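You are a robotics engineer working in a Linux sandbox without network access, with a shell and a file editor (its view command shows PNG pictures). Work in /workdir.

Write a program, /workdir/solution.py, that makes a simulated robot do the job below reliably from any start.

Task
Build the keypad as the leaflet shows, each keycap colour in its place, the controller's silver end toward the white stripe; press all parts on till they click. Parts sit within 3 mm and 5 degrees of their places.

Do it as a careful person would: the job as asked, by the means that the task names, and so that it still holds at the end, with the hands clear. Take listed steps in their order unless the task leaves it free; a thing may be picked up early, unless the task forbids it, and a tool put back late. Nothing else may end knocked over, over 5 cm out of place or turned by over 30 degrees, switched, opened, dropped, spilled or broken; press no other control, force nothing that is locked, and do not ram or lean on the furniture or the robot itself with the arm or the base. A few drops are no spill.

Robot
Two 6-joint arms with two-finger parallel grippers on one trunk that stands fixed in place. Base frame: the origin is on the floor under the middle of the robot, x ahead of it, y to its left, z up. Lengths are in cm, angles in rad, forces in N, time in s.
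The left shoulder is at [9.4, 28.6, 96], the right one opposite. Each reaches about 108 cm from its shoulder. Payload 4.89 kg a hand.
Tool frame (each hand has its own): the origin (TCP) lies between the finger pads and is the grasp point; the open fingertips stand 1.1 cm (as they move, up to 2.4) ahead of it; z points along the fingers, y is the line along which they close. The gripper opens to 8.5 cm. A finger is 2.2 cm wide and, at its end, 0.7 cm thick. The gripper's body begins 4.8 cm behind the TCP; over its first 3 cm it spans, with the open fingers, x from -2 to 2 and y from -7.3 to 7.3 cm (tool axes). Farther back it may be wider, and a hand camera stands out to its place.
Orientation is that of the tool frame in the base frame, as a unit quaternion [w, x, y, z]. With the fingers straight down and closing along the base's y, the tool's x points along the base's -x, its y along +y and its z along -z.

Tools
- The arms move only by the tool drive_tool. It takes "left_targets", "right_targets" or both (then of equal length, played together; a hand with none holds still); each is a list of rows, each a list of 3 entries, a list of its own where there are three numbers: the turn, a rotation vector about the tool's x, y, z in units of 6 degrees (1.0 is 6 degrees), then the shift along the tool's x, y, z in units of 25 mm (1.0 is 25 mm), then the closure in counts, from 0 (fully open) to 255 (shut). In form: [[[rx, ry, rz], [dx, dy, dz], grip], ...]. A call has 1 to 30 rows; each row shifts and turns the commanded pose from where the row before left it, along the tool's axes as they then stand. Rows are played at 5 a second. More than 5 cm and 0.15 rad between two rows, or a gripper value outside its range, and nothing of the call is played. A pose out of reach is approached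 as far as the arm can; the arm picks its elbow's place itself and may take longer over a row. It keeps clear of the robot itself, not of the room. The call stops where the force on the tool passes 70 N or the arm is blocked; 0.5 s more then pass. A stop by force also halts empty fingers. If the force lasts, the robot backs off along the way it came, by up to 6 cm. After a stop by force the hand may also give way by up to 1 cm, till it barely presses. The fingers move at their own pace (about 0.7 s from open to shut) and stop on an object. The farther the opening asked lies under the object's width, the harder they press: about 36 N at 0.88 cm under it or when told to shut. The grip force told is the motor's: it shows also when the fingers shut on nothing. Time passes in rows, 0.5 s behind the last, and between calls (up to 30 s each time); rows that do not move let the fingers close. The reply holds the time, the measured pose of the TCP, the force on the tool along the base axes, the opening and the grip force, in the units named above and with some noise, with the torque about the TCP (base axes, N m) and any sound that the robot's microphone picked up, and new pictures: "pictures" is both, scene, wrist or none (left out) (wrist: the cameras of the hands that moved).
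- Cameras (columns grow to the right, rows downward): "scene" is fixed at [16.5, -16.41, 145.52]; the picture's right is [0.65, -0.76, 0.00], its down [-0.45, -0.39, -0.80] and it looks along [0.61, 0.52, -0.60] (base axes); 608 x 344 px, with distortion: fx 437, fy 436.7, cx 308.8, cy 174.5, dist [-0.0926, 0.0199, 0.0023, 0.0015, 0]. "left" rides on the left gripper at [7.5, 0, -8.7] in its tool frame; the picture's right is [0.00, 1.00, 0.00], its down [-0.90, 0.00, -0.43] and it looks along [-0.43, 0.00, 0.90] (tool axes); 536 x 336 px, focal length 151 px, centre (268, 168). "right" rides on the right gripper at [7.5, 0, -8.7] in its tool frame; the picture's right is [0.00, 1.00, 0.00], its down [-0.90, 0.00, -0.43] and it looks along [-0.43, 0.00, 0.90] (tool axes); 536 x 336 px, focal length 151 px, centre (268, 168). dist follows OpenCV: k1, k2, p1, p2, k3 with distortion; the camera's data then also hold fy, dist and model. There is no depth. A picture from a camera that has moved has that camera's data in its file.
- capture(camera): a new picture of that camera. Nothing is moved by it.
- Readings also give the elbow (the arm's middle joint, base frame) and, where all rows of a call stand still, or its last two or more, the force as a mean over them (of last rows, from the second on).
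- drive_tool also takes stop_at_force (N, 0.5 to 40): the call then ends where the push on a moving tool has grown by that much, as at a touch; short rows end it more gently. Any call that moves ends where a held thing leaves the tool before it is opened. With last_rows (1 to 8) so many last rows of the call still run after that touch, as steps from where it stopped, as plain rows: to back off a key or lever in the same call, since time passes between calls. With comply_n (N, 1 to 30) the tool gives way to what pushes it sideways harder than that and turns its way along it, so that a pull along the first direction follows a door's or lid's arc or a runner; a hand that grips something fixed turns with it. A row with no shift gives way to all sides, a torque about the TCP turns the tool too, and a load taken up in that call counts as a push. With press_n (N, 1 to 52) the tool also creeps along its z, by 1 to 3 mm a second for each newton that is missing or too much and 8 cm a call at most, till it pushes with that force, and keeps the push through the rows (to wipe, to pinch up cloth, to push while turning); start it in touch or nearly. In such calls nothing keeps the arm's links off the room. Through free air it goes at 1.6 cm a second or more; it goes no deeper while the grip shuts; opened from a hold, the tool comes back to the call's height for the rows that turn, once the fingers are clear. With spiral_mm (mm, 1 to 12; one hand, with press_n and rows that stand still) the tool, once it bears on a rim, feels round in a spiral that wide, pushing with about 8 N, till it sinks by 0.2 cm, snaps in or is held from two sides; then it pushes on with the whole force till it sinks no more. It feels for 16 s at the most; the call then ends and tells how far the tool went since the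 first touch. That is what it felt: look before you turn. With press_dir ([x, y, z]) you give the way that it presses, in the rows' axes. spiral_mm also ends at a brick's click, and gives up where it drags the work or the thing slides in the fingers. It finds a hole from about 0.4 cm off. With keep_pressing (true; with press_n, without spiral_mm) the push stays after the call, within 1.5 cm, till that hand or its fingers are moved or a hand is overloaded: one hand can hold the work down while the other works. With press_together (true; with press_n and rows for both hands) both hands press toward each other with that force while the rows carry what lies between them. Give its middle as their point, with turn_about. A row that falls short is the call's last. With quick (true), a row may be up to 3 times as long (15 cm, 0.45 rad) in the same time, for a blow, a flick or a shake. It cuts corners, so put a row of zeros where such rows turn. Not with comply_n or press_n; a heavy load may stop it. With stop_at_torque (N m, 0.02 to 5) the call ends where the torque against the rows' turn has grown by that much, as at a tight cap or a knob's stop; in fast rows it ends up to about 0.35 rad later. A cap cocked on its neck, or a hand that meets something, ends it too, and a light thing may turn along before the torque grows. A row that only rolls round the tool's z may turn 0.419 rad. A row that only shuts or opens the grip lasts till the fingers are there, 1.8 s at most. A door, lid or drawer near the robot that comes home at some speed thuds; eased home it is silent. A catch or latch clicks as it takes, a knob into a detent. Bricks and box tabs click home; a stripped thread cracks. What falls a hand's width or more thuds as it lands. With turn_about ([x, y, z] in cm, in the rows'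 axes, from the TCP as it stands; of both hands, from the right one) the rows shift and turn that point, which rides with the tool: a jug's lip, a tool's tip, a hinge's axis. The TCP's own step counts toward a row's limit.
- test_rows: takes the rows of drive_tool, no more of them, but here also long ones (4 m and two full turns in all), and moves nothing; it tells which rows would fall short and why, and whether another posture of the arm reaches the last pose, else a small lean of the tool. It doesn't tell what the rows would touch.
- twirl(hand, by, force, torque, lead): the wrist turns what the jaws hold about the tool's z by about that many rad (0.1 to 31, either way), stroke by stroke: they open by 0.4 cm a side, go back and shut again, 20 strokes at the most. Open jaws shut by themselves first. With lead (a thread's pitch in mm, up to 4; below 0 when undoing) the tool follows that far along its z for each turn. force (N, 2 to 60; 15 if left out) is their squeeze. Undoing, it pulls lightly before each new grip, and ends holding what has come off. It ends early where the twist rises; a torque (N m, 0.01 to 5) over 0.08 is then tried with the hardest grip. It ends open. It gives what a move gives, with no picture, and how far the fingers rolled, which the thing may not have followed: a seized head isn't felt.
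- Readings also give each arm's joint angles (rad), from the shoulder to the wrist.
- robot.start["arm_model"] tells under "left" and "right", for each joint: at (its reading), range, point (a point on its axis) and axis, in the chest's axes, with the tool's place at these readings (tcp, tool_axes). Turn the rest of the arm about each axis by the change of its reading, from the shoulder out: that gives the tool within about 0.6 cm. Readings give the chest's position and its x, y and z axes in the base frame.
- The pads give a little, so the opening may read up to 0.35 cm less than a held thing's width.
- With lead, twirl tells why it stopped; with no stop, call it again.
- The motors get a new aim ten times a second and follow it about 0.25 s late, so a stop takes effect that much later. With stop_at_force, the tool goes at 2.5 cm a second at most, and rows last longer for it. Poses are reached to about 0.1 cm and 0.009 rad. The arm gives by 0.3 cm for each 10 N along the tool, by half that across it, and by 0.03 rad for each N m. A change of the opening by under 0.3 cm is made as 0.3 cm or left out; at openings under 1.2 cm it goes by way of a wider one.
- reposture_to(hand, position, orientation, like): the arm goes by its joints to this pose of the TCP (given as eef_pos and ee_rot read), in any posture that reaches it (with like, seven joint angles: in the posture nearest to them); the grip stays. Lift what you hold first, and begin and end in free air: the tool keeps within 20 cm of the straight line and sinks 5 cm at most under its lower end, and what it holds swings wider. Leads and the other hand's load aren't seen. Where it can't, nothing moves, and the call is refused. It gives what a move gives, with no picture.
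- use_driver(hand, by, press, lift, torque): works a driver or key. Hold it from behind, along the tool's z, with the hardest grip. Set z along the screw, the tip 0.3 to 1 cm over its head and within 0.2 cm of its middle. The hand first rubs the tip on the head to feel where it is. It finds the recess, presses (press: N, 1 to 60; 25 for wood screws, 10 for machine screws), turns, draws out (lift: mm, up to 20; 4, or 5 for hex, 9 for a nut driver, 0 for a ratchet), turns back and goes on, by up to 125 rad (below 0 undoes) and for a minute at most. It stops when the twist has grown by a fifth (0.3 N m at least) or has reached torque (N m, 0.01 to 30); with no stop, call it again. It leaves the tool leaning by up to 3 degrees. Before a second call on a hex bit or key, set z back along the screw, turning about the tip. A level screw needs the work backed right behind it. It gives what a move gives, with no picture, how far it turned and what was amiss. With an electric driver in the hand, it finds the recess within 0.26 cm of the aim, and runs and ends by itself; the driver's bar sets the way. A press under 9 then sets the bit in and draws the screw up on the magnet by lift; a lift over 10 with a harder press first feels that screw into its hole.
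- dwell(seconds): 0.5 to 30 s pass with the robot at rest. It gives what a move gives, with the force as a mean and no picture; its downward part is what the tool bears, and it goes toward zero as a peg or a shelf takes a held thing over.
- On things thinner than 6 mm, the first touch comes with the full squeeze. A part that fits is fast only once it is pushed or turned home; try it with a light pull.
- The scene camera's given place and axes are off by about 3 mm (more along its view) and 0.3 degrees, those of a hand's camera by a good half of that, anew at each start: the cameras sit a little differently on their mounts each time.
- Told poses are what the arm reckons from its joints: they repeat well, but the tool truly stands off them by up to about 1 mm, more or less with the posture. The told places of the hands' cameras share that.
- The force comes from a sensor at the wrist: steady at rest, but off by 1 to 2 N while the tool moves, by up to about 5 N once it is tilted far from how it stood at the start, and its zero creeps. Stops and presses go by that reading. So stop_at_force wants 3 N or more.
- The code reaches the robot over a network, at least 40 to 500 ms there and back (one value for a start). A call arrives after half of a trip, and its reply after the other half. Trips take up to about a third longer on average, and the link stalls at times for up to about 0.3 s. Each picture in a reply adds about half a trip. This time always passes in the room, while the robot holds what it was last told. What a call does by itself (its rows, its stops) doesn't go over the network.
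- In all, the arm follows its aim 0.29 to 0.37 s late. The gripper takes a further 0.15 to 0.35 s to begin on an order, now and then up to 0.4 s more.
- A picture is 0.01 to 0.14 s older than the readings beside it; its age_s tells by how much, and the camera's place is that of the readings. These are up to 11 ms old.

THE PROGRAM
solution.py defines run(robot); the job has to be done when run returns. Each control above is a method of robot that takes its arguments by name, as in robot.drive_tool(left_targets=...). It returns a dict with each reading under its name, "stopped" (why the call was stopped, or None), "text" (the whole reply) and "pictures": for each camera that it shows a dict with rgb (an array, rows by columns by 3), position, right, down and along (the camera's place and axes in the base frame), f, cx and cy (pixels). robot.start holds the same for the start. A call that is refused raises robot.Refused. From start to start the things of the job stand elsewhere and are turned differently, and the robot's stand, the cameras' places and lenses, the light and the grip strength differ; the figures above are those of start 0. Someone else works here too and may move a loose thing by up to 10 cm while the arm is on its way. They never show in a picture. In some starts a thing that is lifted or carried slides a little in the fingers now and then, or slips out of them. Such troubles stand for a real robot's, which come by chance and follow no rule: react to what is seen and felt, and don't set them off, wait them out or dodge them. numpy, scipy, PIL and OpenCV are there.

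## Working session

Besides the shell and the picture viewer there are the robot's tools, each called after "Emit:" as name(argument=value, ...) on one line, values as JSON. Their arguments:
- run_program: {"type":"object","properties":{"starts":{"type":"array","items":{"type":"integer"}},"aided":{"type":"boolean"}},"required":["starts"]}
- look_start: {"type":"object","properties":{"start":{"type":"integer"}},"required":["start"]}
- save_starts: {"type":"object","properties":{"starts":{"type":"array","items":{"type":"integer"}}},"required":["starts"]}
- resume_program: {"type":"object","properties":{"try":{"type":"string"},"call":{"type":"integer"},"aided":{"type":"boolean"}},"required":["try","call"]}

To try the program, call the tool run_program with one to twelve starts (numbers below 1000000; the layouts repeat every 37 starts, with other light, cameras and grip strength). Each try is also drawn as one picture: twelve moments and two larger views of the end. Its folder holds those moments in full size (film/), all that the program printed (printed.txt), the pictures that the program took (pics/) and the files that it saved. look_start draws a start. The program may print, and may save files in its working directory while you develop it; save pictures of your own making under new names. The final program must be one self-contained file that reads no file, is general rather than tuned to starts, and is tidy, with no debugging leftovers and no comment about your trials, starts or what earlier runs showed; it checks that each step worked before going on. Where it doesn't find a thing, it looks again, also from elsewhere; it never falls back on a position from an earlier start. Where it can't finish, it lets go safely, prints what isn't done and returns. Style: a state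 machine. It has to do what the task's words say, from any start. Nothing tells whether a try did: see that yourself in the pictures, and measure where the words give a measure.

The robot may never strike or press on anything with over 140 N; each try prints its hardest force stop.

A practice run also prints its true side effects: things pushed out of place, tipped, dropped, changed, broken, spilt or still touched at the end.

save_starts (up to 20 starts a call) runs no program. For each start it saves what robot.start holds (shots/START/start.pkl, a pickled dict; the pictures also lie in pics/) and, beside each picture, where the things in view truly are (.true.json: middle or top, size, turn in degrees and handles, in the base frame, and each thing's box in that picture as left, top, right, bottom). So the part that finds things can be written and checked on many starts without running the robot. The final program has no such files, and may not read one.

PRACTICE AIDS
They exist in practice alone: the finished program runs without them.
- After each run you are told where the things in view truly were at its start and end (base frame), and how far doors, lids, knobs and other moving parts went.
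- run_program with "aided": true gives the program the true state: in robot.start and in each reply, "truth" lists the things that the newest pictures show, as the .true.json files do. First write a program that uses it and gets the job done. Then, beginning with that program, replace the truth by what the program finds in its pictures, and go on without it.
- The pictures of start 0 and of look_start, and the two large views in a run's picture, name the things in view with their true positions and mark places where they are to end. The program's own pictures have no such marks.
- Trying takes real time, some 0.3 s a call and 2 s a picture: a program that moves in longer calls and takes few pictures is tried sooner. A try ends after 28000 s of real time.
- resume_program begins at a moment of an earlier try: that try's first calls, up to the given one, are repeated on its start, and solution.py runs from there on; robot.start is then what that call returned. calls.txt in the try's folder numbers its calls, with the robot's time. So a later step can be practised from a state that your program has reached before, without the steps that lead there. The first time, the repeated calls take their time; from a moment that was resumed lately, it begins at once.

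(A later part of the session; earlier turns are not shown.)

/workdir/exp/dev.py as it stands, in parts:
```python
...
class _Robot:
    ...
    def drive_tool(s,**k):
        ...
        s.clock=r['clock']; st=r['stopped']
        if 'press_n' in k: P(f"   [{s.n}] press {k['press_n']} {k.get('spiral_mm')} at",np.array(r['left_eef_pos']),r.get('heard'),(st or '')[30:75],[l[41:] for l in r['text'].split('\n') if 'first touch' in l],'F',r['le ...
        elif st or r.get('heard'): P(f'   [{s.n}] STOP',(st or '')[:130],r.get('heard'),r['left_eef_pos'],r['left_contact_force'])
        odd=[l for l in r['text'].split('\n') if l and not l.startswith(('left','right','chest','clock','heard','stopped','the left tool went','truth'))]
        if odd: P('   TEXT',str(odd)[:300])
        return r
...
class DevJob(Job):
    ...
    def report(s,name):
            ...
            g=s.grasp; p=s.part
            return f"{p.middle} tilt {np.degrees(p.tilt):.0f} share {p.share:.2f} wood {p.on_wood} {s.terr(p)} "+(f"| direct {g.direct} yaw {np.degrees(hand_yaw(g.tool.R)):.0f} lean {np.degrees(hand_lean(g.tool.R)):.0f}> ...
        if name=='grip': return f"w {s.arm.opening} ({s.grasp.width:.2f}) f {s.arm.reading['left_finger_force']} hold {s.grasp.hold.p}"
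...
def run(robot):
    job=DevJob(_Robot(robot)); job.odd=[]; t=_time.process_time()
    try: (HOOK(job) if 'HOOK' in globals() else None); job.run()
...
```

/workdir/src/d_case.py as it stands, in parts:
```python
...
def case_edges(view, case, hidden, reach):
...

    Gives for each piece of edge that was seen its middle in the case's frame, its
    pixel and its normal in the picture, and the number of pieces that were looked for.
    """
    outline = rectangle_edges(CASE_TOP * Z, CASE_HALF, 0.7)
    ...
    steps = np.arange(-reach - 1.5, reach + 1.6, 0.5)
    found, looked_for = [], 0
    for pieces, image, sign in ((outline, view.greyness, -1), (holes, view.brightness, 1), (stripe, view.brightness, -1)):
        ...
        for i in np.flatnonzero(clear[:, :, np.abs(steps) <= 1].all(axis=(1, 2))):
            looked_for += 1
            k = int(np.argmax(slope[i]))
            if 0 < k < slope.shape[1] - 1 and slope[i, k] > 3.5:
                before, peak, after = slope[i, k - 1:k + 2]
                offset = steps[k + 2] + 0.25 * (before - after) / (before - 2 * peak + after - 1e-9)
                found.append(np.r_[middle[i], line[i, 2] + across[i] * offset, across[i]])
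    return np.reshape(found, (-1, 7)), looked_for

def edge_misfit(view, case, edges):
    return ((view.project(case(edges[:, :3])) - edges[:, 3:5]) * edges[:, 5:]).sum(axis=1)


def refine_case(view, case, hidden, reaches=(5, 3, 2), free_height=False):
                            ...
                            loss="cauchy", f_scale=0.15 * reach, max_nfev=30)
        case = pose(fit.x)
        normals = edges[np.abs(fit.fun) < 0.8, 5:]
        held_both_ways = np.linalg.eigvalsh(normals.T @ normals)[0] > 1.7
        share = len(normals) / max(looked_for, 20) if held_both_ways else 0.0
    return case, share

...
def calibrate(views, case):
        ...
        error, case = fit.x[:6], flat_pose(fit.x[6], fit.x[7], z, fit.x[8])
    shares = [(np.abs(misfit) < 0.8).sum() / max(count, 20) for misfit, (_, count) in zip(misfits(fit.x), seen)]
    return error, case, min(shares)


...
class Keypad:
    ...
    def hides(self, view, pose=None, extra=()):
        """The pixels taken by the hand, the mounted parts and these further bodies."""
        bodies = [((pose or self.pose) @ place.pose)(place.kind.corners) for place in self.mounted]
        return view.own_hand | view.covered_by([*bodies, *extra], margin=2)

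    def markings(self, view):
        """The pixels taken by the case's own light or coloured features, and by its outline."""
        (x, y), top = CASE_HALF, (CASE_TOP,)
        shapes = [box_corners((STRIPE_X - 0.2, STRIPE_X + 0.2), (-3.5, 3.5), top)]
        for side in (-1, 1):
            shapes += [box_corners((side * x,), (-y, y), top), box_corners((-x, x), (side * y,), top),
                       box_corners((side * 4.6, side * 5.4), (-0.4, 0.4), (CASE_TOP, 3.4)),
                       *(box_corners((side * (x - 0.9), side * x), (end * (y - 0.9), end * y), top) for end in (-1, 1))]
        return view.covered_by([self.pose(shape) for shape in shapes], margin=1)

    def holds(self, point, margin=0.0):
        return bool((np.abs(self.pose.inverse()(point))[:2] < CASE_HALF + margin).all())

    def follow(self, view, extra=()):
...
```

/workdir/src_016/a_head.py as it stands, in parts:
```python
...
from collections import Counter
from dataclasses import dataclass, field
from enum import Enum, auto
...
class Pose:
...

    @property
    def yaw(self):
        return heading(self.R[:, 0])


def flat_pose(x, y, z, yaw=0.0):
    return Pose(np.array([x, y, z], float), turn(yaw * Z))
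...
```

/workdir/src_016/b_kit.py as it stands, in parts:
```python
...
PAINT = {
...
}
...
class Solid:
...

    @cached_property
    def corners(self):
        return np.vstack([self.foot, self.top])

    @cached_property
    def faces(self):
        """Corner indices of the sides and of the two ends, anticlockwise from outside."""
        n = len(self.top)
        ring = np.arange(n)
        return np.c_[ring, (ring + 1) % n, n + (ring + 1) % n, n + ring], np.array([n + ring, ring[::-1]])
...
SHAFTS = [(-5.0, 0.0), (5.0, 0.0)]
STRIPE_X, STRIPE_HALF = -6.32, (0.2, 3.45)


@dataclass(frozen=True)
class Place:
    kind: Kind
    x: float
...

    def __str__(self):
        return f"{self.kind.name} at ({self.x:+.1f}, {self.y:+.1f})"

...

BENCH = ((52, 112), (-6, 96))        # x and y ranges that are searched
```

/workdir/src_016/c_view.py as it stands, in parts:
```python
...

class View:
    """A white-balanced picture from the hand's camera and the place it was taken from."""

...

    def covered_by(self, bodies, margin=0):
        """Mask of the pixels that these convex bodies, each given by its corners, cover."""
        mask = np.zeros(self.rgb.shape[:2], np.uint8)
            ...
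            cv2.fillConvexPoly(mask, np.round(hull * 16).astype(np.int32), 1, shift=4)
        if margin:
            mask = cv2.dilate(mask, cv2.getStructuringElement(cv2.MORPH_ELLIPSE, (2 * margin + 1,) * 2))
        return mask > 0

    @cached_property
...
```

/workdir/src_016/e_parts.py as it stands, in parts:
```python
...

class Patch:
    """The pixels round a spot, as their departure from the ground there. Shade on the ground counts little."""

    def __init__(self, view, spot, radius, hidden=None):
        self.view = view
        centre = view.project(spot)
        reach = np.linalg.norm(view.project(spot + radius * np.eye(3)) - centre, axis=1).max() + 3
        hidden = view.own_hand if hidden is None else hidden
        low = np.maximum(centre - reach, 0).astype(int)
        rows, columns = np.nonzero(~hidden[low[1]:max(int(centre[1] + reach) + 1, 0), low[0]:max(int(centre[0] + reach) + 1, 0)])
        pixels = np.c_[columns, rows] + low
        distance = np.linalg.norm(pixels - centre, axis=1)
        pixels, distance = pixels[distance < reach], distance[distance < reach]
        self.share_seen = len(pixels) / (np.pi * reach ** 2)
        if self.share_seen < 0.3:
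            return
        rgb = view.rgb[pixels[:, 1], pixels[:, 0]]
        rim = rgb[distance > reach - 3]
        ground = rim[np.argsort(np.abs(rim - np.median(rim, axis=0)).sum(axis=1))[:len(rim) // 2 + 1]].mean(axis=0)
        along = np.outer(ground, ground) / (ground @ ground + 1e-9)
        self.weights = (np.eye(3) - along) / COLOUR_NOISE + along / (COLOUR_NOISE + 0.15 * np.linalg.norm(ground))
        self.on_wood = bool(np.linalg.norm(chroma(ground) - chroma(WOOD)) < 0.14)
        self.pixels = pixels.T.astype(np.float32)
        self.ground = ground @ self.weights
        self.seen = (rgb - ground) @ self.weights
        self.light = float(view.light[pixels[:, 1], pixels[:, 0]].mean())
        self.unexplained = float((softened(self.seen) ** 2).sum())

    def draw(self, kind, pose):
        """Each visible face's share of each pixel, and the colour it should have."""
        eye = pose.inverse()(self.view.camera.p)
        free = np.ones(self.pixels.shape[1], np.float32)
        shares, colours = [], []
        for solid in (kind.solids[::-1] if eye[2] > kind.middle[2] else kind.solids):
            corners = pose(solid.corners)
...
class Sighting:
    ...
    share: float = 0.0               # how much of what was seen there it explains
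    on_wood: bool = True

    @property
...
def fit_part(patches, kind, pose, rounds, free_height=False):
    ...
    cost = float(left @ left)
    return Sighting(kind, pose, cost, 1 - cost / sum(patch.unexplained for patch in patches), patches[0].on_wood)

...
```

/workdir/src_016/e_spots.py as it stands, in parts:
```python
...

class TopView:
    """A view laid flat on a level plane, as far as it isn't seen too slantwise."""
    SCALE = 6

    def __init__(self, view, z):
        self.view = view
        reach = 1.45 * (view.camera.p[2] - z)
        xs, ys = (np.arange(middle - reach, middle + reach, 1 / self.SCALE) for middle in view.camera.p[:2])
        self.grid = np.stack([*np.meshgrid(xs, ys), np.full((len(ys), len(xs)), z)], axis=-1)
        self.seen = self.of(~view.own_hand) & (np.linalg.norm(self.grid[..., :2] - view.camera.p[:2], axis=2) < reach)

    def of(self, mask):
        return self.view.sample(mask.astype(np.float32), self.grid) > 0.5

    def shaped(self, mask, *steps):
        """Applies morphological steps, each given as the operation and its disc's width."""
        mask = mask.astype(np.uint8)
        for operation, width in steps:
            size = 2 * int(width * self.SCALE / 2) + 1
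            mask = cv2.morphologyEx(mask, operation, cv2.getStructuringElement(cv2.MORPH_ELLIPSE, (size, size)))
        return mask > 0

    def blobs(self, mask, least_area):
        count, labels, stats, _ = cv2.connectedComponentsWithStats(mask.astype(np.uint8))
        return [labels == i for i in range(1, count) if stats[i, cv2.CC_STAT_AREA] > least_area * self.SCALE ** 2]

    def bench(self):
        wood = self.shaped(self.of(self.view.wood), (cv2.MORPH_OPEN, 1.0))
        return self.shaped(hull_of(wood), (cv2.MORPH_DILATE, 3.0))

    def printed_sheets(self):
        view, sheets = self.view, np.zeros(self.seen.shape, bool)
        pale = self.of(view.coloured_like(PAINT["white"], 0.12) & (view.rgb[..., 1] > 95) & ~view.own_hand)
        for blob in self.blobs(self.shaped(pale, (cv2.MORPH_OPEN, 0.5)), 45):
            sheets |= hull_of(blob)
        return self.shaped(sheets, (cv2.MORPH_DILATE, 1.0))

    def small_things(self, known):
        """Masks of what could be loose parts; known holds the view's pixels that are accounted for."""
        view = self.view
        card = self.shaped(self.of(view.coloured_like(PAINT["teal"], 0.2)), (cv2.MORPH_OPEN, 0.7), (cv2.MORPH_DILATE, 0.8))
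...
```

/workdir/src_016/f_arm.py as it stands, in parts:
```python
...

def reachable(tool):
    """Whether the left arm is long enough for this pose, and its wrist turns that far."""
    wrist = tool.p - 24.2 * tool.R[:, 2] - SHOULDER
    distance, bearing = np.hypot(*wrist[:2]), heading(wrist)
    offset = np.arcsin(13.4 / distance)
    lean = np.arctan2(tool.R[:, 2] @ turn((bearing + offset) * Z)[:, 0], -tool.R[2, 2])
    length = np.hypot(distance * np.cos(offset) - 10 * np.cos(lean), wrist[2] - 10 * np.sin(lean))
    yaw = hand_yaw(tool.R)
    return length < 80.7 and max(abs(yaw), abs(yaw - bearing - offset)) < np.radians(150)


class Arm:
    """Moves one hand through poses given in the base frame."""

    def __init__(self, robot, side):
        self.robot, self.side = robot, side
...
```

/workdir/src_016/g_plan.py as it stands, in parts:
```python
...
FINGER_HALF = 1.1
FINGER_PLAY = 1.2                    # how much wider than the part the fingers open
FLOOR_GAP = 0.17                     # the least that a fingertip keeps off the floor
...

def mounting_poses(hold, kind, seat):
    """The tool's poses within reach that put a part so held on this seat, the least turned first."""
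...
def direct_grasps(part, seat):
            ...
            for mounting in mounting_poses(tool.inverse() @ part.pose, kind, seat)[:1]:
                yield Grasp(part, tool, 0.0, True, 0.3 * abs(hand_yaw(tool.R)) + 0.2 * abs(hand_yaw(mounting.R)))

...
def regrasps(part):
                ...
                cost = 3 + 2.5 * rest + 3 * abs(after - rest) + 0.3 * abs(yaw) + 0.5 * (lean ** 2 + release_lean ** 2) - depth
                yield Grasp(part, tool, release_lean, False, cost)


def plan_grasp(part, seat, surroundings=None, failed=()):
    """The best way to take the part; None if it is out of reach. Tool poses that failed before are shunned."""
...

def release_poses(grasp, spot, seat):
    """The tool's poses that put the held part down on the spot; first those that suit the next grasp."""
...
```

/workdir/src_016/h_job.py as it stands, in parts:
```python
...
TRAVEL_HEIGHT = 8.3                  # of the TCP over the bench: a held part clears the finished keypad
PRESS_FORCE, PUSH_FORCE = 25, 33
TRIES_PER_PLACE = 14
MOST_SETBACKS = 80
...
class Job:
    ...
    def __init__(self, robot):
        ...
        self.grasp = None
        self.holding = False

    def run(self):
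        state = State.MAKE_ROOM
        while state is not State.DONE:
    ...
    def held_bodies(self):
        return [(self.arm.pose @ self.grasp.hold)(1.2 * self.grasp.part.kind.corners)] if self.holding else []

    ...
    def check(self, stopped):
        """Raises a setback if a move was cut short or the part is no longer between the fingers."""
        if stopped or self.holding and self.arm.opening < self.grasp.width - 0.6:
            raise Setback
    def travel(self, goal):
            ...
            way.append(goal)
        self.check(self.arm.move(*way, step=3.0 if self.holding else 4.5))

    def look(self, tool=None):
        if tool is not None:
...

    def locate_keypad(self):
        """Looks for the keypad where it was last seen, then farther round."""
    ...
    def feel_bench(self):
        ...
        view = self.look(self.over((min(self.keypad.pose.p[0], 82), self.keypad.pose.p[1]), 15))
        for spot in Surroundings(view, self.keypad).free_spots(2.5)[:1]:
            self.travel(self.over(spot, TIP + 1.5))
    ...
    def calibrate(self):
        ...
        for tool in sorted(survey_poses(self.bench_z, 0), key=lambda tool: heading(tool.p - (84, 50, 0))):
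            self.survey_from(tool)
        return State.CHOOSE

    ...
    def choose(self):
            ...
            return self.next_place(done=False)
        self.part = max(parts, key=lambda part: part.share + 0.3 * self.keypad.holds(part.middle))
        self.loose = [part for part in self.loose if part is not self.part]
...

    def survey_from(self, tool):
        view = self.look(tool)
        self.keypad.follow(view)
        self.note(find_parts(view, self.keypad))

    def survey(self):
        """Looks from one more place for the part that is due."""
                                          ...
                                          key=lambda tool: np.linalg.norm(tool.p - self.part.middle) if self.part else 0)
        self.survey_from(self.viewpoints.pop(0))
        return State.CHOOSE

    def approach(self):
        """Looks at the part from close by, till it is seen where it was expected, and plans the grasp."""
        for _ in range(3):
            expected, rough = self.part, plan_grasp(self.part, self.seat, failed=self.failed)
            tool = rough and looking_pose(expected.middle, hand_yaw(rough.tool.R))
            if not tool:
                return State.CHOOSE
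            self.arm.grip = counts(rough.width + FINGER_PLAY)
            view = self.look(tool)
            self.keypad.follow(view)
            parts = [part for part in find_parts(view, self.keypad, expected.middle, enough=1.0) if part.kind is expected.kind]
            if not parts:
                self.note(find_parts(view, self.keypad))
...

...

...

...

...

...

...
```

View /workdir/v/a.png

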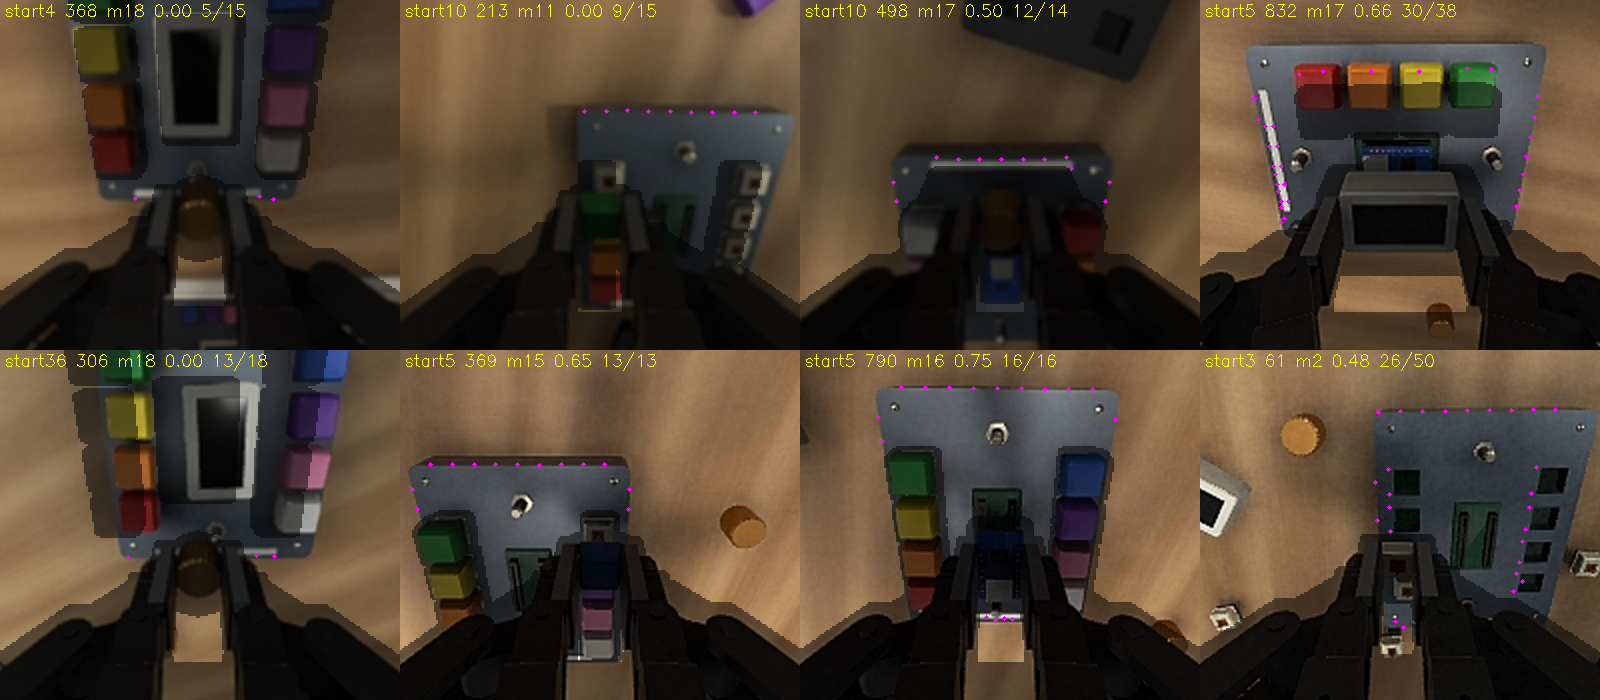

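```bash
cd /workdir && python - <<'E'
def sub(p,*pairs):
    s=open(p).read()
    for a,b in pairs:
        assert s.count(a)==1,(p,a,s.count(a)); s=s.replace(a,b)
    open(p,'w').write(s)

sub('src/b_kit.py',
('''STRIPE_X, STRIPE_HALF = -6.32, (0.2, 3.45)
''','''STRIPE_X, STRIPE_HALF = -6.32, (0.2, 3.45)
CASE_BODY = box_corners((-6.8, 6.8), (-5.4, 5.4), (0.0, CASE_TOP))
SOCKET = box_corners((-1.6, 1.6), (-0.9, 0.9), (CASE_TOP, 2.7))
SHAFT_BODIES = [box_corners((x - 0.4, x + 0.4), (y - 0.4, y + 0.4), (CASE_TOP, 3.4)) for x, y in SHAFTS]
TRAY_TOP = 1.4
'''),
('''    def __str__(self):
''','''    @property
    def corners(self):
        return self.pose(self.kind.corners)

    def __str__(self):
'''),
('''BENCH = ((52, 112), (-6, 96))        # x and y ranges that are searched
''','''# The workplace.
BENCH = ((52, 112), (-6, 96))        # x and y ranges that are searched
USUAL_BENCH_Z = 74.0
WALL_Y = 93.0
LEAFLET_X, LEAFLET_SLANT = 96.0, 0.58        # the nearest that a leaflet's foot stands, and how it leans back
'''))

sub('src/c_view.py',
('''class View:
''','''def disc(radius):
    return cv2.getStructuringElement(cv2.MORPH_ELLIPSE, (2 * int(radius) + 1,) * 2)


def grown(mask, radius):
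    return cv2.dilate(mask.astype(np.uint8), disc(radius)) > 0


def shrunk(mask, radius):
    return ~grown(~mask, radius)


def without_slivers(mask, radius):
    return grown(shrunk(mask, radius), radius)


def hull_of(mask):
    hull = np.zeros(mask.shape, np.uint8)
    if mask.any():
        cv2.fillConvexPoly(hull, cv2.convexHull(cv2.findNonZero(mask.astype(np.uint8))), 1)
    return hull > 0


class View:
'''),
('''        if margin:
            mask = cv2.dilate(mask, cv2.getStructuringElement(cv2.MORPH_ELLIPSE, (2 * margin + 1,) * 2))
        return mask > 0
''','''        return grown(mask, margin)
'''),
('''    def covered_by(self, bodies, margin=0):
''','''    def shows(self, mask, points):
        return self.sample(mask.astype(np.float32), points) > 0.5

    def covered_by(self, bodies, margin=0):
'''),
('''    @cached_property
    def black(self):
        return self.coloured_like(PAINT["black"], 0.4) & (self.rgb[..., 1] < 58)
''','''    @cached_property
    def card(self):
        return self.coloured_like(PAINT["teal"], 0.2)

    @cached_property
    def dull(self):
        """The pixels that have the colour of something a part can lie on, or are too dark to tell."""
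        return self.wood | self.card | self.case_grey | (self.rgb.max(axis=2) < 66)
'''))

sub('src/d_case.py',
('''    Gives for each piece of edge that was seen its middle in the case's frame, its
    pixel and its normal in the picture, and the number of pieces that were looked for.
''','''    Gives for each piece of edge that was seen its middle in the case's frame, its pixel,
    its normal in the picture and the axis of the case that it faces along; and for each
    of these two axes the number of pieces that were looked for.
'''),
("found, looked_for = [], 0","found, looked_for = [], np.zeros(2)"),
('''            looked_for += 1
            k = int(np.argmax(slope[i]))
''','''            axis, k = int(normal[i, 1] != 0), int(np.argmax(slope[i]))
            looked_for[axis] += 1
'''),
("across[i] * offset, across[i]])","across[i] * offset, across[i], axis])"),
("(-1, 7)), looked_for","(-1, 8)), looked_for"),
('''* edges[:, 5:]).sum(axis=1)
''','''* edges[:, 5:7]).sum(axis=1)


def agreement(misfit, edges, looked_for):
    """The share of edges that are where they should be, along the axis on which it is lower."""
    counts = np.bincount(edges[np.abs(misfit) < 0.8, 7].astype(int), minlength=2)
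    return float((counts / np.maximum(looked_for, 4)).min()) if counts.sum() >= 12 else 0.0
'''),
('''        case = pose(fit.x)
        normals = edges[np.abs(fit.fun) < 0.8, 5:]
        held_both_ways = np.linalg.eigvalsh(normals.T @ normals)[0] > 1.7
        share = len(normals) / max(looked_for, 20) if held_both_ways else 0.0
''','''        case, share = pose(fit.x), agreement(fit.fun, edges, looked_for)
'''),
('''    shares = [(np.abs(misfit) < 0.8).sum() / max(count, 20) for misfit, (_, count) in zip(misfits(fit.x), seen)]
    return error, case, min(shares)
''','''    return error, case, min(agreement(misfit, *edges) for misfit, edges in zip(misfits(fit.x), seen))
'''),
('''        bodies = [((pose or self.pose) @ place.pose)(place.kind.corners) for place in self.mounted]
''','''        bodies = [(pose or self.pose)(place.corners) for place in self.mounted]
'''),
('''    def markings(self, view):
        """The pixels taken by the case's own light or coloured features, and by its outline."""
        (x, y), top = CASE_HALF, (CASE_TOP,)
        shapes = [box_corners((STRIPE_X - 0.2, STRIPE_X + 0.2), (-3.5, 3.5), top)]
        for side in (-1, 1):
            shapes += [box_corners((side * x,), (-y, y), top), box_corners((-x, x), (side * y,), top),
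                       box_corners((side * 4.6, side * 5.4), (-0.4, 0.4), (CASE_TOP, 3.4)),
                       *(box_corners((side * (x - 0.9), side * x), (end * (y - 0.9), end * y), top) for end in (-1, 1))]
        return view.covered_by([self.pose(shape) for shape in shapes], margin=1)

    def holds(self, point, margin=0.0):
        return bool((np.abs(self.pose.inverse()(point))[:2] < CASE_HALF + margin).all())
''','''    def own_pixels(self, view):
        """The pixels of the case's light features and outline and of the mounted parts, but for what lies on them."""
        (x, y), top = CASE_HALF, (CASE_TOP,)
        shapes = [box_corners((STRIPE_X - 0.2, STRIPE_X + 0.2), (-3.5, 3.5), top), *SHAFT_BODIES]
        for side in (-1, 1):
            shapes += [box_corners((side * x,), (-y, y), top), box_corners((-x, x), (side * y,), top),
                       *(box_corners((side * (x - 0.9), side * x), (end * (y - 0.9), end * y), top) for end in (-1, 1))]
        covered = view.covered_by([self.pose(shape) for shape in shapes], margin=1)
        explained = view.dull | covered & view.coloured_like(PAINT["cream"], 0.3)
        for place in {(place.x, place.y): place for place in self.mounted}.values():
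            outline = view.covered_by([self.pose(place.corners)], margin=2)
            covered |= outline
            for solid in place.kind.solids:
                explained |= outline & view.coloured_like(solid.colour, 0.35)
        return covered & ~without_slivers(~explained, 2)

    def heights(self, points, margin=0.0):
        """How high over the bench the keypad stands under each point, or within the margin round it."""
        local, heights = self.pose.inverse()(points)[..., :2], 0.0
        for body in (CASE_BODY, SOCKET, *SHAFT_BODIES, *(place.corners for place in self.mounted)):
            low, high = body.min(axis=0), body.max(axis=0)
            heights = np.maximum(heights, high[2] * ((local > low[:2] - margin) & (local < high[:2] + margin)).all(axis=-1))
        return heights
'''))

s=open('src/e_parts.py').read()
a=s.index('class Patch:'); b=s.index('    def draw(')
s=s[:a]+'''class Patch:
    """The pixels round a spot, as their departure from the ground there.

    Shade on the ground counts little, and other plain things that reach into the patch are left out.
    """

    def __init__(self, view, spot, radius, hidden):
        self.view = view
        centre = view.project(spot)
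        reach = np.linalg.norm(view.project(spot + radius * np.eye(3)) - centre, axis=1).max() + 3
        rows, columns = np.indices(hidden.shape)
        distance = np.hypot(columns - centre[0], rows - centre[1])
        used = (distance < reach) & ~hidden
        rim = used & (distance > reach - 3)
        wood_share = (rim & view.wood).sum() / max(rim.sum(), 10)
        self.in_the_open = wood_share > 0.85
        colours = view.rgb[rim & (view.wood if wood_share > 0.3 else view.dull)]
        ground = np.median(colours, axis=0) if len(colours) else np.float32(PAINT["case"])
        along = np.outer(ground, ground) / (ground @ ground + 1e-9)
        self.weights = (np.eye(3) - along) / COLOUR_NOISE + along / (COLOUR_NOISE + 0.15 * np.linalg.norm(ground))
        other = used & view.dull
        other[other] = np.linalg.norm((view.rgb[other] - ground) @ self.weights, axis=1) > 2.5
        if wood_share > 0.3:
            labels = cv2.connectedComponents((other & ~view.wood).astype(np.uint8))[1]
            other = np.isin(labels, labels[rim & (labels > 0)])
        used &= ~grown(other, 1)
        self.usable = used.sum() > 0.4 * reach ** 2
        self.pixels = np.float32([columns[used], rows[used]])
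        self.ground = ground @ self.weights
        self.seen = (view.rgb[used] - ground) @ self.weights
        self.light = float(view.light[used].mean()) if self.usable else 1.0
        self.unexplained = float((softened(self.seen) ** 2).sum()) + 1e-9

'''+s[b:]
open('src/e_parts.py','w').write(s)
sub('src/e_parts.py',
('''    on_wood: bool = True
''','''    in_the_open: bool = True         # with nothing but bare wood round it
    raised: bool = False             # not lying flat on the bench
'''),
("patches[0].on_wood)","patches[0].in_the_open)"))

s=open('src/e_spots.py').read()
s='''

class TopView:
    """A view laid flat on a level plane, as far as it isn't seen too slantwise."""
    SCALE = 6                        # cells in a cm

    def __init__(self, view, z):
        self.view = view
        reach = 1.45 * (view.camera.p[2] - z)
        xs, ys = (np.arange(middle - reach, middle + reach, 1 / self.SCALE) for middle in view.camera.p[:2])
        self.grid = np.stack([*np.meshgrid(xs, ys), np.full((len(ys), len(xs)), z)], axis=-1)
        self.seen = self.of(~view.own_hand) & (np.linalg.norm(self.grid[..., :2] - view.camera.p[:2], axis=2) < reach)
        self.wood = self.of(view.wood)

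    def of(self, mask):
        return self.view.shows(mask, self.grid)

    def blobs(self, mask, least_area):
        count, labels, stats, _ = cv2.connectedComponentsWithStats(mask.astype(np.uint8))
        return [labels == i for i in range(1, count) if stats[i, cv2.CC_STAT_AREA] > least_area * self.SCALE ** 2]

    def printed_sheets(self):
        """The view's pixels that show a leaflet. A pale part that touches one is cut off along its edge."""
        view, sheets = self.view, []
        pale = self.of(view.coloured_like(PAINT["white"], 0.12) & (view.rgb[..., 1] > 95) & ~view.own_hand)
        for blob in self.blobs(without_slivers(pale, 1), 45):
            sheet, (rows, columns) = hull_of(blob), np.indices(blob.shape)
            outline = cv2.findContours(blob.astype(np.uint8), cv2.RETR_EXTERNAL, cv2.CHAIN_APPROX_SIMPLE)[0][0]
            corners = cv2.approxPolyDP(outline, 2.0, True)[:, 0]
            for (x, y), (dx, dy) in zip(corners, np.roll(corners, -1, axis=0) - corners):
                length = np.hypot(dx, dy)
                beyond = sheet & ((rows - y) * dx - (columns - x) * dy > 2 * length)
                if length > 6 * self.SCALE and (beyond & self.wood).sum() > 0.4 * beyond.sum():
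                    sheet &= ~beyond
            sheets.append(self.grid[sheet])
        return view.covered_by(sheets, margin=2)

    def small_things(self, known):
        """Masks of what could be loose parts; known holds the view's pixels that are accounted for."""
        mask = self.of(~self.view.dull)
        for island in self.blobs(without_slivers(~self.wood, 1), 0.6):
            if island.sum() < 45 * self.SCALE ** 2:
                mask |= island
        bench = grown(hull_of(without_slivers(self.wood, 3)), 9)
        card = grown(without_slivers(self.of(self.view.card), 2), 2)
        mask &= self.seen & bench & ~card & ~self.of(known)
        rim = grown(~self.seen, 1)
        return [blob for blob in self.blobs(without_slivers(shrunk(grown(mask, 1), 1), 1), 0.6) if not (blob & rim).any()]


def likely_kinds(colours, radius):
    """The kinds that a blob with these pixels and this radius could be."""
    def distance(paint):
        return np.quantile(np.linalg.norm(chroma(colours) - chroma(np.array(PAINT[paint])), axis=1), 0.15)

    distances = {kind: min(map(distance, kind.paints)) for kind in KINDS if kind.radius < 2 * radius + 0.2}
    return [kind for kind, each in distances.items() if each < max(min(distances.values()) + 0.2, 0.4)]


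class Search:
    """Looks for loose parts in one view."""

    def __init__(self, view, keypad):
        self.view, self.keypad, self.bench_z = view, keypad, keypad.pose.p[2]
        self.top = TopView(view, self.bench_z + 0.8)
        self.known = view.own_hand | keypad.own_pixels(view) | self.top.printed_sheets()

    def floors(self, pixel):
        """How high over the bench something that is seen at this pixel could lie."""
        def under(floor, margin):
            return self.keypad.heights(self.view.on_plane(pixel, self.bench_z + floor + 0.8), margin)

        return [floor for floor, possible in ((0.0, under(0.0, -0.3) == 0), (CASE_TOP, under(CASE_TOP, 0.0) > 0),
                                              (3.5, under(3.5, 0.3) > 2.9)) if possible]

    def parts(self, near=None, enough=0.65):
        """The loose parts that the view shows, or only those near a place."""
        view, grid, found = self.view, self.top.grid, []
        colours = view.sample(view.rgb, grid)
        for blob in self.top.small_things(self.known):
            middle = grid[blob].mean(axis=0)
            radius, pixel = np.linalg.norm(grid[blob] - middle, axis=1).max(), view.project(middle)
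            kinds = likely_kinds(colours[blob], radius)
            if not kinds or radius > 5 or near is not None and np.linalg.norm((view.on_plane(pixel, near[2]) - near)[:2]) > 2.5:
                continue
            patch = Patch(view, middle, max(radius, 1.4), self.known)
            fits = [replace(identify([patch], view.on_plane(pixel, self.bench_z + floor + 0.8), self.bench_z + floor, kinds, enough),
                            raised=floor > 0) for floor in self.floors(pixel) if patch.usable]
            found += sorted(fits, key=lambda fit: fit.cost)[:1]
        return [part for part in found if part.share > LEAST_SHARE]


def study(first, second, part):
    """Works out from the searches of two views how a part lies, and how high."""
    kind, bench_z = part.kind, first.bench_z
    others = [other for other in second.parts(near=part.middle) if other.kind is kind]
    if not others:
        return part
    other = min(others, key=lambda other: np.linalg.norm(other.middle - part.middle))
    eyes = first.view.camera.p, second.view.camera.p
    rays = part.middle - eyes[0], other.middle - eyes[1]
    spot = eyes[0] + np.linalg.lstsq(np.c_[rays[0], -rays[1]], eyes[1] - eyes[0], rcond=None)[0][0] * rays[0]
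    patches = [Patch(search.view, spot, kind.radius + 0.2, search.known) for search in (first, second)]
    if not all(patch.usable for patch in patches):
        return part
    on_bench = identify(patches, spot, bench_z, [kind])
    if part.in_the_open and on_bench.share > 0.7:
        return on_bench
    raised = replace(identify(patches, spot, spot[2] - kind.middle[2], [kind], free_height=True), raised=True)
    return raised if raised.floor > bench_z + 0.25 and 1.1 * raised.cost < on_bench.cost else on_bench
'''
open('src/e_spots.py','w').write(s)
sub('src/a_head.py',("import dataclass, field","import dataclass, field, replace"))
E
cat tools/t14.py; cat tools/data.py | head -40
```

```text
from samples import *
out=pickle.load(open('v/found.pkl','rb'))
by=collections.defaultdict(list)
for i,n,F,c in out:
    for f in F: by[i].append((n,)+f+(c,))
for i,F in by.items():
    cl=[]
    for f in sorted(F,key=lambda f:-f[4]):
        for c in cl:
            if np.hypot(*(c[0][2]-f[2])[:2])<1.8: c.append(f); break
        else: cl.append([f])
    cnt=collections.Counter(c[0][1] for c in cl if c[0][4]>0.45); want=collections.Counter(p.kind.name for p in S.LEAFLET)
    print(i,'missing',dict(want-cnt),'extra',dict(cnt-want),'weakest best',round(min(c[0][4] for c in cl if c[0][4]>0.45),2))
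    for c in cl:
        if c[0][4]<0.6 or len({f[1] for f in c})>1 or c[0][3]>0.1: print('    ',c[0][2].round(1),[(f[0],f[1][:7],round(np.degrees(f[3])),round(f[4],2)) for f in c])
"""cached calibration and access to logs"""
from lib import *; from tr import *; import numpy as np,os,time,cv2
np.set_printoptions(precision=3,suppress=True,linewidth=170)
RUNS={i:f'runs/007_start{i}/log.pkl' for i in [0,1,2,3,4,5,6,7,8,9,10,36]}; RUNS.update({i:f'runs/010_start{i}/log.pkl' for i in range(11,19)})
CAL=pickle.load(open('v/cal.pkl','rb')) if os.path.exists('v/cal.pkl') else {}
class Log:
    def __init__(s,i): s.L={d['name']:d for d in pickle.load(open(RUNS[i],'rb'))}; s.i=i; s.err=CAL[i][0] if i in CAL else np.zeros(6)
    def view(s,n): d=s.L[n]; return S.View(d,d['read']['left_width'],s.err)
    def truth(s,n): return s.L[n].get('truth') or truth(s.i)
def kind(name):
    return {'key switch':S.SWITCH,'controller board':S.CONTROLLER,'keypad screen':S.SCREEN,'brass knob':S.KNOB}.get(name) or S.CAPS.get(name.split()[0])
```

```bash
cd /workdir && cat > tools/sub.py <<'E'
def sub(p,*pairs):
    s=open(p).read()
    for a,b in pairs:
        assert s.count(a)==1,(p,a,s.count(a)); s=s.replace(a,b)
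    open(p,'w').write(s)
def between(p,a,b,new):
    s=open(p).read(); assert s.count(a)==1,(p,a); i=s.index(a); j=s.index(b,i) if b else len(s); open(p,'w').write(s[:i]+new+s[j:])
E
python - <<'E'
import sys; sys.path.insert(0,'tools')
from sub import *
between('src/f_arm.py','def reachable(tool):','class Arm:','''def reachable(tool):
    """Whether the left arm can take this pose, and keeps off the wall and the leaflets in it."""
    wrist = tool.p - 24.2 * tool.R[:, 2]
    distance, bearing = np.hypot(*(wrist - SHOULDER)[:2]), heading(wrist - SHOULDER)
    offset = np.arcsin(13.4 / distance)
    outward = turn((bearing + offset) * Z)[:, 0]
    lean = np.arctan2(tool.R[:, 2] @ outward, -tool.R[2, 2])
    forearm_end = (distance * np.cos(offset) - 10 * np.cos(lean)) * outward + (wrist[2] - SHOULDER[2] - 10 * np.sin(lean)) * Z
    clear = all(y + radius < WALL_Y and x + radius < LEAFLET_X + LEAFLET_SLANT * (z - USUAL_BENCH_Z)
                for (x, y, z), radius in ((tool(CAMERA_MOUNT.p), 3.5), (wrist, 6.5), (SHOULDER + forearm_end, 7.5)))
    yaw = hand_yaw(tool.R)
    return clear and np.linalg.norm(forearm_end) < 80.7 and max(abs(yaw), abs(yaw - bearing - offset)) < np.radians(150)


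''')
between('src/g_plan.py','FINGER_PLAY = 1.2','def mounting_poses','''FINGER_PLAY = 1.2                    # how much wider than the part the fingers open, where there is room
FLOOR_GAP = 0.17                     # the least that a fingertip keeps off the floor
LEAST_BITE = 0.45                    # how far at least the fingertips reach down a part


def hand_points(width, opening):
    """Points on the fingertips' way to a part this wide, and on the fingers, knuckles and camera, in the tool's frame."""
    gap, across = opening / 2, np.linspace(-FINGER_HALF, FINGER_HALF, 5)
    shells = ((across, np.linspace(width / 2 + 0.1, gap + 0.75, 4), TIP), (across, (gap + 1.1,), 1.4), (across, (gap + 1.5,), 0.4),
              ((-1.9, 1.9), (gap, gap + 1.4), -1.4), ((-1.3, 1.3), (gap + 2.9,), -1.8), ((-2.4, 10.0), (0.0, 3.0), -6.0))
    return np.vstack([box_corners(xs, side * np.array(ys), (z,)) for xs, ys, z in shells for side in (-1, 1)])


@dataclass
class Grasp:
    part: Sighting
    tool: Pose
    cost: float
    direct: bool = False             # whether the part can be pressed on as it is held
    release_lean: float = 0.0        # the hand's lean for putting the part down
    spare: float = 0.0               # how much higher the hand may stay and still get the part
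    play: float = FINGER_PLAY

    @property
    def hold(self):
        """The part's pose in the tool's frame."""
        return self.tool.inverse() @ self.part.pose

    @property
    def width(self):
        return float(np.ptp(self.hold(self.part.kind.corners)[:, 1]))

    @property
    def opening(self):
        return self.width + self.play


class Surroundings:
    """How high things stand round the hand, from the keypad's shape and from what the views show."""
    STEP, REACH = 0.2, 20.0

    def __init__(self, views, keypad, ignored=()):
        self.bench_z = keypad.pose.p[2]
        steps = np.arange(-self.REACH, self.REACH, self.STEP)
        self.grid = np.stack([*np.meshgrid(steps, steps, indexing="ij"), np.zeros((len(steps),) * 2)], axis=-1)
        self.grid += (*views[0].tool.p[:2], self.bench_z)
        seen = bare = flat = dull = False
        for view in views:
            known = ~keypad.hides(view, extra=[keypad.pose(CASE_BODY), *ignored])
            shows = [view.shows(mask & known, self.grid + height * Z)
                     for mask in (known, view.wood, view.wood | view.card, view.dull) for height in (0.1, 1.1)]
            seen, bare, flat, dull = np.logical_or((seen, bare, flat, dull), np.logical_or(shows[::2], shows[1::2]))
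        taken = cv2.morphologyEx((seen & ~flat & hull_of(bare)).astype(np.uint8), cv2.MORPH_OPEN, np.ones((2, 2), np.uint8))
        heights = np.maximum(taken * np.where(dull, TRAY_TOP, CASE_TOP), keypad.heights(self.grid))
        self.heights, self.heights_near = (cv2.dilate(heights, disc(radius)) for radius in (1, 3))
        self.room = cv2.distanceTransform((bare & (heights == 0)).astype(np.uint8), cv2.DIST_L2, 5) * self.STEP

    def overlaps(self, tool, width, opening):
        """How far the hand would have to rise to be clear of what is under it, and of what is near that."""
        points = tool(hand_points(width, opening))
        i, j = np.clip(np.round((points - self.grid[0, 0])[:, :2] / self.STEP).astype(int), 0, len(self.grid) - 1).T
        return [max(float((self.bench_z + heights[i, j] - points[:, 2]).max()) + 0.1, 0.0)
                for heights in (self.heights, self.heights_near)]

    def fitted(self, grasp):
        """The grasp, opened less or held higher if things are in its way, with the cost of that."""
        options = []
        for play in (FINGER_PLAY, 0.6):
            overlap, near = self.overlaps(grasp.tool, grasp.width, grasp.width + play)
            rise = min(overlap, grasp.spare)
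            cost = 2 * rise + 12 * min((overlap - rise) / 0.3, 1) + 1.5 * min(near - rise, 1) + 2 * (FINGER_PLAY - play)
            options.append(replace(grasp, tool=grasp.tool.shifted(rise * Z), cost=grasp.cost + cost,
                                   spare=grasp.spare - rise, play=play))
        return min(options, key=lambda option: option.cost)

    def free_spots(self, room):
        """Places on bare wood with at least this much room round them, the handiest first."""
        fit = self.room >= room
        spots = self.grid[fit]
        merit = (np.minimum(self.room[fit], room + 2) - 0.08 * np.linalg.norm(spots - self.grid.mean(axis=(0, 1)), axis=1)
                 - 0.5 * np.maximum(np.linalg.norm((spots - SHOULDER)[:, :2], axis=1) - 80, 0))
        return spots[np.argsort(-merit)]


''')
sub('src/g_plan.py',
("yield Grasp(part, tool, 0.0, True, 0.3 * abs(hand_yaw(tool.R)) + 0.2 * abs(hand_yaw(mounting.R)))",
 "yield Grasp(part, tool, 0.3 * abs(hand_yaw(tool.R)) + 0.2 * abs(hand_yaw(mounting.R)), direct=True)"),
("yield Grasp(part, tool, release_lean, False, cost)","yield Grasp(part, tool, cost, release_lean=release_lean)"))
between('src/g_plan.py','def plan_grasp(','def release_poses','''def plain_lifts(part):
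    """Grasps from any side and as high as need be, that only get the part out of a tight spot."""
    normals = part.pose.R[:, np.abs(part.pose.R[2]) < 0.8].T
    for yaw in wrap(heading(min(normals, key=lambda normal: abs(normal[2]))) + np.arange(16) * np.pi / 8):
        askew = np.arccos(min(np.abs(normals @ hand_axes(yaw)[:, 1]).max(), 1.0))
        for lean in np.radians((0, -12, -24, 12)):
            tool, _ = deepest_hold(part, yaw, lean, lean)
            spare = max(part.corners[:, 2].max() - LEAST_BITE - tool(TIP * Z)[2], 0.0)
            for sideways in (0.0, -0.6, 0.6):
                cost = 5 + 2.5 * part.tilt + 4 * askew + 4 * abs(lean) + 0.3 * abs(yaw) + abs(sideways)
                yield Grasp(part, tool @ Pose(sideways * X), cost, release_lean=lean, spare=spare)


def plan_grasp(part, seat, surroundings=None, failed=()):
    """The best way to take the part; None if it is out of reach. Tool poses that failed before are shunned."""
    grasps = [*plain_lifts(part), *(() if part.raised else (*direct_grasps(part, seat), *regrasps(part)))]
    best = None
    for grasp in sorted(grasps, key=lambda grasp: grasp.cost):
        if best and grasp.cost >= best.cost:
            break
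        if reachable(grasp.tool) and reachable(grasp.tool.shifted(4 * Z)):
            grasp = surroundings.fitted(grasp) if surroundings else grasp
            grasp.cost += 2.5 * sum(np.linalg.norm(tool.p - grasp.tool.p) < 1.5 and np.trace(tool.R.T @ grasp.tool.R) > 2.7
                                    for tool in failed)
            best = grasp if best is None or grasp.cost < best.cost else best
    return best


''')
sub('src/h_job.py',
("USUAL_BENCH_Z = 74.0\n",""),
("PRESS_FORCE, PUSH_FORCE = 25, 33\n","TOUCH_FORCE, PRESS_FORCE, PUSH_FORCE = 7, 25, 33\n"),
("self.holding = False\n\n    def run","self.gripped = 0.0           # the fingers' opening round the part that they hold; 0 if none\n\n    def run"),
("if self.holding else []","if self.gripped else []"),
('''or the part is no longer between the fingers."""
        if stopped or self.holding and self.arm.opening < self.grasp.width - 0.6:''','''or the part no longer sits between the fingers as it did."""
        if stopped or self.gripped and self.arm.opening < self.gripped - 0.5:'''),
("step=3.0 if self.holding else 4.5","step=3.0 if self.gripped else 4.5"),
('''        self.holding = False
        self.arm.set_opening(self.grasp.width + 0.9)
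        self.arm.move(self.over(self.arm.aim.p, TRAVEL_HEIGHT, self.arm.aim.R), step=3.0)
''','''        self.gripped = 0.0
        self.arm.set_opening(self.arm.opening + 1.0)
        self.lift()
'''),
('''    def look(self, tool=None):''','''    def lift(self):
        """Goes straight up, till the hand and what it holds are clear of all that lies about."""
        tool = self.arm.aim
        ground = self.keypad.heights(tool.p, 2.0) if self.keypad else 0.0
        height = max(TRAVEL_HEIGHT, tool.p[2] - self.bench_z, ground + 4.5)
        return self.arm.move(self.over(tool.p, height, tool.R), step=2.0)

    def look(self, tool=None):'''),
("Surroundings(view, self.keypad).free_spots(2.5)","Surroundings([view], self.keypad).free_spots(2.5)"),
("part.share + 0.3 * self.keypad.holds(part.middle)","part.share + 0.3 * part.raised"),
('''        self.note(find_parts(view, self.keypad))

    def survey(''','''        self.note(Search(view, self.keypad).parts())

    def survey('''))
between('src/h_job.py','    def approach(self):','    # Mounting it.','''    def approach(self):
        """Looks at the part from close by, till it is seen where it was expected, and plans the grasp."""
        for _ in range(3):
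            expected, rough = self.part, plan_grasp(self.part, self.seat, failed=self.failed)
            tool = rough and looking_pose(expected.middle, hand_yaw(rough.tool.R))
            if not tool:
                return State.CHOOSE
            self.arm.grip = counts(rough.opening)
            searches = [self.search(tool)]
            parts = [part for part in searches[0].parts(expected.middle, enough=1.0) if part.kind is expected.kind]
            if not parts:
                self.note(searches[0].parts())
                return State.CHOOSE
            self.part = min(parts, key=lambda part: np.linalg.norm(part.middle - expected.middle))
            if np.linalg.norm((self.part.middle - expected.middle)[:2]) < 1.0:
                break
        yaw = hand_yaw(tool.R)
        other = looking_pose(self.part.middle, yaw - np.copysign(QUARTER, yaw))
        if other and (self.part.tilt > 0.1 or self.part.share < 0.65 or not self.part.in_the_open):
            searches.append(self.search(other))
            self.part = study(*searches, self.part)
        surroundings = Surroundings([search.view for search in searches], self.keypad, [self.part.corners])
        self.grasp = plan_grasp(self.part, self.seat, surroundings, self.failed)
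        return State.GRIP if self.grasp else State.CHOOSE

    def grip(self):
        grasp, arm = self.grasp, self.arm
        self.failed.append(grasp.tool)
        self.loose.append(self.part)
        arm.grip = counts(grasp.opening)
        self.travel(grasp.tool.shifted(4 * Z))
        short = arm.feel(grasp.tool, step=0.5 if self.part.in_the_open else 0.25)
        self.check(short > max(grasp.spare + 0.2, 0.4))
        if short:
            arm.rise(0.15)
        arm.set_opening(0)
        if not (grasp.width - 0.4 if grasp.direct else 0.4) < arm.opening < grasp.width + 0.3:
            self.let_go()
            raise Setback
        self.failed.pop()
        self.loose.pop()
        off, closing = arm.pose.p - grasp.tool.p, grasp.tool.R[:, 1]
        grasp.tool, self.gripped, self.viewpoints = grasp.tool.shifted(off - (off @ closing) * closing), arm.opening, []
        self.arm.clicked, self.tries["insertions"] = False, 0
        self.check(self.lift())
        return State.CARRY if grasp.direct else State.SET_DOWN

    def set_down(self):
        """Puts the held part on a free spot of the bench, the way that suits the next grasp."""
        grasp, here = self.grasp, self.arm.aim.p
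        for point in ((min(here[0], 84), np.clip(here[1], 20, 66)), (78, 66), (78, 20), (86, 54), (76, 43)):
            surroundings = Surroundings([self.look(self.over(point, 10))], self.keypad, self.held_bodies)
            for spot in surroundings.free_spots(grasp.part.kind.radius + 1.8)[:600:30]:
                for tool in release_poses(grasp, spot, self.seat)[:1]:
                    if surroundings.overlaps(tool, grasp.width, grasp.opening)[1] > 0.3:
                        continue
                    self.travel(self.over(tool.p, TRAVEL_HEIGHT, tool.R))
                    short = self.arm.feel(tool.shifted(0.6 * Z)) or self.arm.feel(tool.shifted(0.03 * Z), step=0.2)
                    self.check(short > 1.2)
                    self.let_go()
                    self.note([Sighting(grasp.part.kind, tool @ grasp.hold, share=1.0)])
                    return State.CHOOSE
        raise Setback

''')
sub('src/h_job.py',
('''    def survey_from(self, tool):
        view = self.look(tool)
        self.keypad.follow(view)
        self.note(Search(view, self.keypad).parts())

''',''),
('''    def locate_keypad(self):''','''    def search(self, tool):
        view = self.look(tool)
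        self.keypad.follow(view)
        return Search(view, self.keypad)

    def locate_keypad(self):'''),
('''            self.survey_from(tool)
''','''            self.note(self.search(tool).parts())
'''),
("self.survey_from(self.viewpoints.pop(0))","self.note(self.search(self.viewpoints.pop(0)).parts())"),
("self.survey_from(next(filter(reachable, tools), tools[-1]))","self.note(self.search(next(filter(reachable, tools), tools[-1])).parts())"),
('''        self.arm.move(self.over(self.arm.aim.p, max(TRAVEL_HEIGHT, self.arm.aim.p[2] - self.bench_z), self.arm.aim.R), step=2.0)
        self.holding = self.holding and self.arm.opening > self.grasp.width - 0.6
''','''        self.lift()
        self.gripped = self.arm.opening if self.gripped and self.arm.opening > 0.3 else 0.0
'''),
('''        if self.holding:
            return State.SET_DOWN''','''        if self.gripped:
            return State.SET_DOWN'''),
('''        if self.holding:
            self.arm.feel''','''        if self.gripped:
            self.arm.feel'''),
("        self.arm.move(self.over(home.p, TRAVEL_HEIGHT, R))\n","        self.lift()\n"))
between('src/h_job.py','    def carry(self):','    def push_home','''    def carry(self):
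        """Brings the part over its seat and then just short of it, with a look at the keypad each time."""
        high, low = 4.9 - self.place.kind.seat, self.place.kind.lead + 0.35
        height, located = high, False
        for _ in range(7):
            tool = self.hovering(height)
            if tool is None:
                return State.SET_DOWN
            if height == high:
                self.travel(tool)
            else:
                self.check(self.arm.move(tool, step=1.5))
            seen = self.keypad.follow(self.look(), self.held_bodies)
            goal = self.hovering(height)
            if goal is None or np.linalg.norm(goal.p - tool.p) > (1.0 if height == high else 0.3):
                self.check(self.lift())
                height = high
            elif height == low:
                self.check(self.arm.move(self.arm.aim.shifted((goal.p - self.arm.pose.p) * (1, 1, 0) - 0.15 * Z)))
                return State.INSERT
            elif seen or located:
                height = low
            else:
                self.locate_keypad()
                located = True
        raise Setback

    def insert(self):
        """Presses the part on till it clicks; where it doesn't go in at once, it feels round for its hole."""
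        def gap():
            return (self.arm.pose @ self.grasp.hold).p[2] - self.seat.p[2]

        self.tries["insertions"] += 1
        self.arm.press(TOUCH_FORCE, 8)
        for spiral in (None, 3, 5)[gap() > 0.25:]:
            if not self.arm.clicked:
                self.check(False)
                self.arm.press(PRESS_FORCE, 3, spiral_mm=spiral) if spiral else self.arm.press(PRESS_FORCE, 8)
            if self.arm.clicked:
                self.let_go()
                return self.next_place(done=True)
            if gap() < -0.1 or spiral and gap() < 0.1:
                return State.PUSH_HOME
        self.check(self.lift())
        return State.CARRY if self.tries["insertions"] < 2 else State.SET_DOWN

''')
sub('exp/dev.py',("wood {p.on_wood}","open {p.in_the_open} raised {p.raised}"),("cost {g.cost:.1f}","cost {g.cost:.1f} spare {g.spare:.1f} play {g.play}"),
("if 'press_n' in k: P(f\"   [{s.n}] press {k['press_n']} {k.get('spiral_mm')} at\",np.array(r['left_eef_pos']),r.get('heard'),(st or '')[30:75],",
 "if 'press_n' in k: P(f\"   [{s.n}] press {k['press_n']} {k.get('spiral_mm')} at\",np.array(r['left_eef_pos']),'gap %.2f'%s.gap(r),r.get('heard'),(st or '')[30:55],"),
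("job=DevJob(_Robot(robot)); job.odd=[];","job=DevJob(_Robot(robot)); job.robot.gap=lambda r:r['left_eef_pos'][2]+(job.arm.pose.R@job.grasp.hold.p)[2]-job.seat.p[2]; job.odd=[];"),
("        if odd: P('   TEXT',str(odd)[:300])","        if odd and odd!=getattr(s,'odd',0): P('   TEXT',str(odd)[:300])\n        s.odd=odd"))
E
grep -n "holding\|on_wood\|\.black\|find_parts\|holds(" src/*.py; cat tools/t13.py
```

```text
from samples import *
out=[]
for i in RUNS:
    G=Log(i)
    for n in ['sv0','sv1','sv2','sv3','sv4','sv5']:
        v=G.view(n); T=G.truth(n); c=[t for t in T if t['name']=='keypad case'][0]
        kp=S.Keypad(S.flat_pose(*c['centre'][:2],74,np.radians(c['yaw'])))
        t0=time.time(); F=S.find_parts(v,kp); dt=time.time()-t0
        out.append((i,n,[(f.kind.name,f.middle,f.tilt,f.share,f.pose.yaw,f.pose.R) for f in F],v.camera.p))
pickle.dump(out,open('v/found.pkl','wb'))
```

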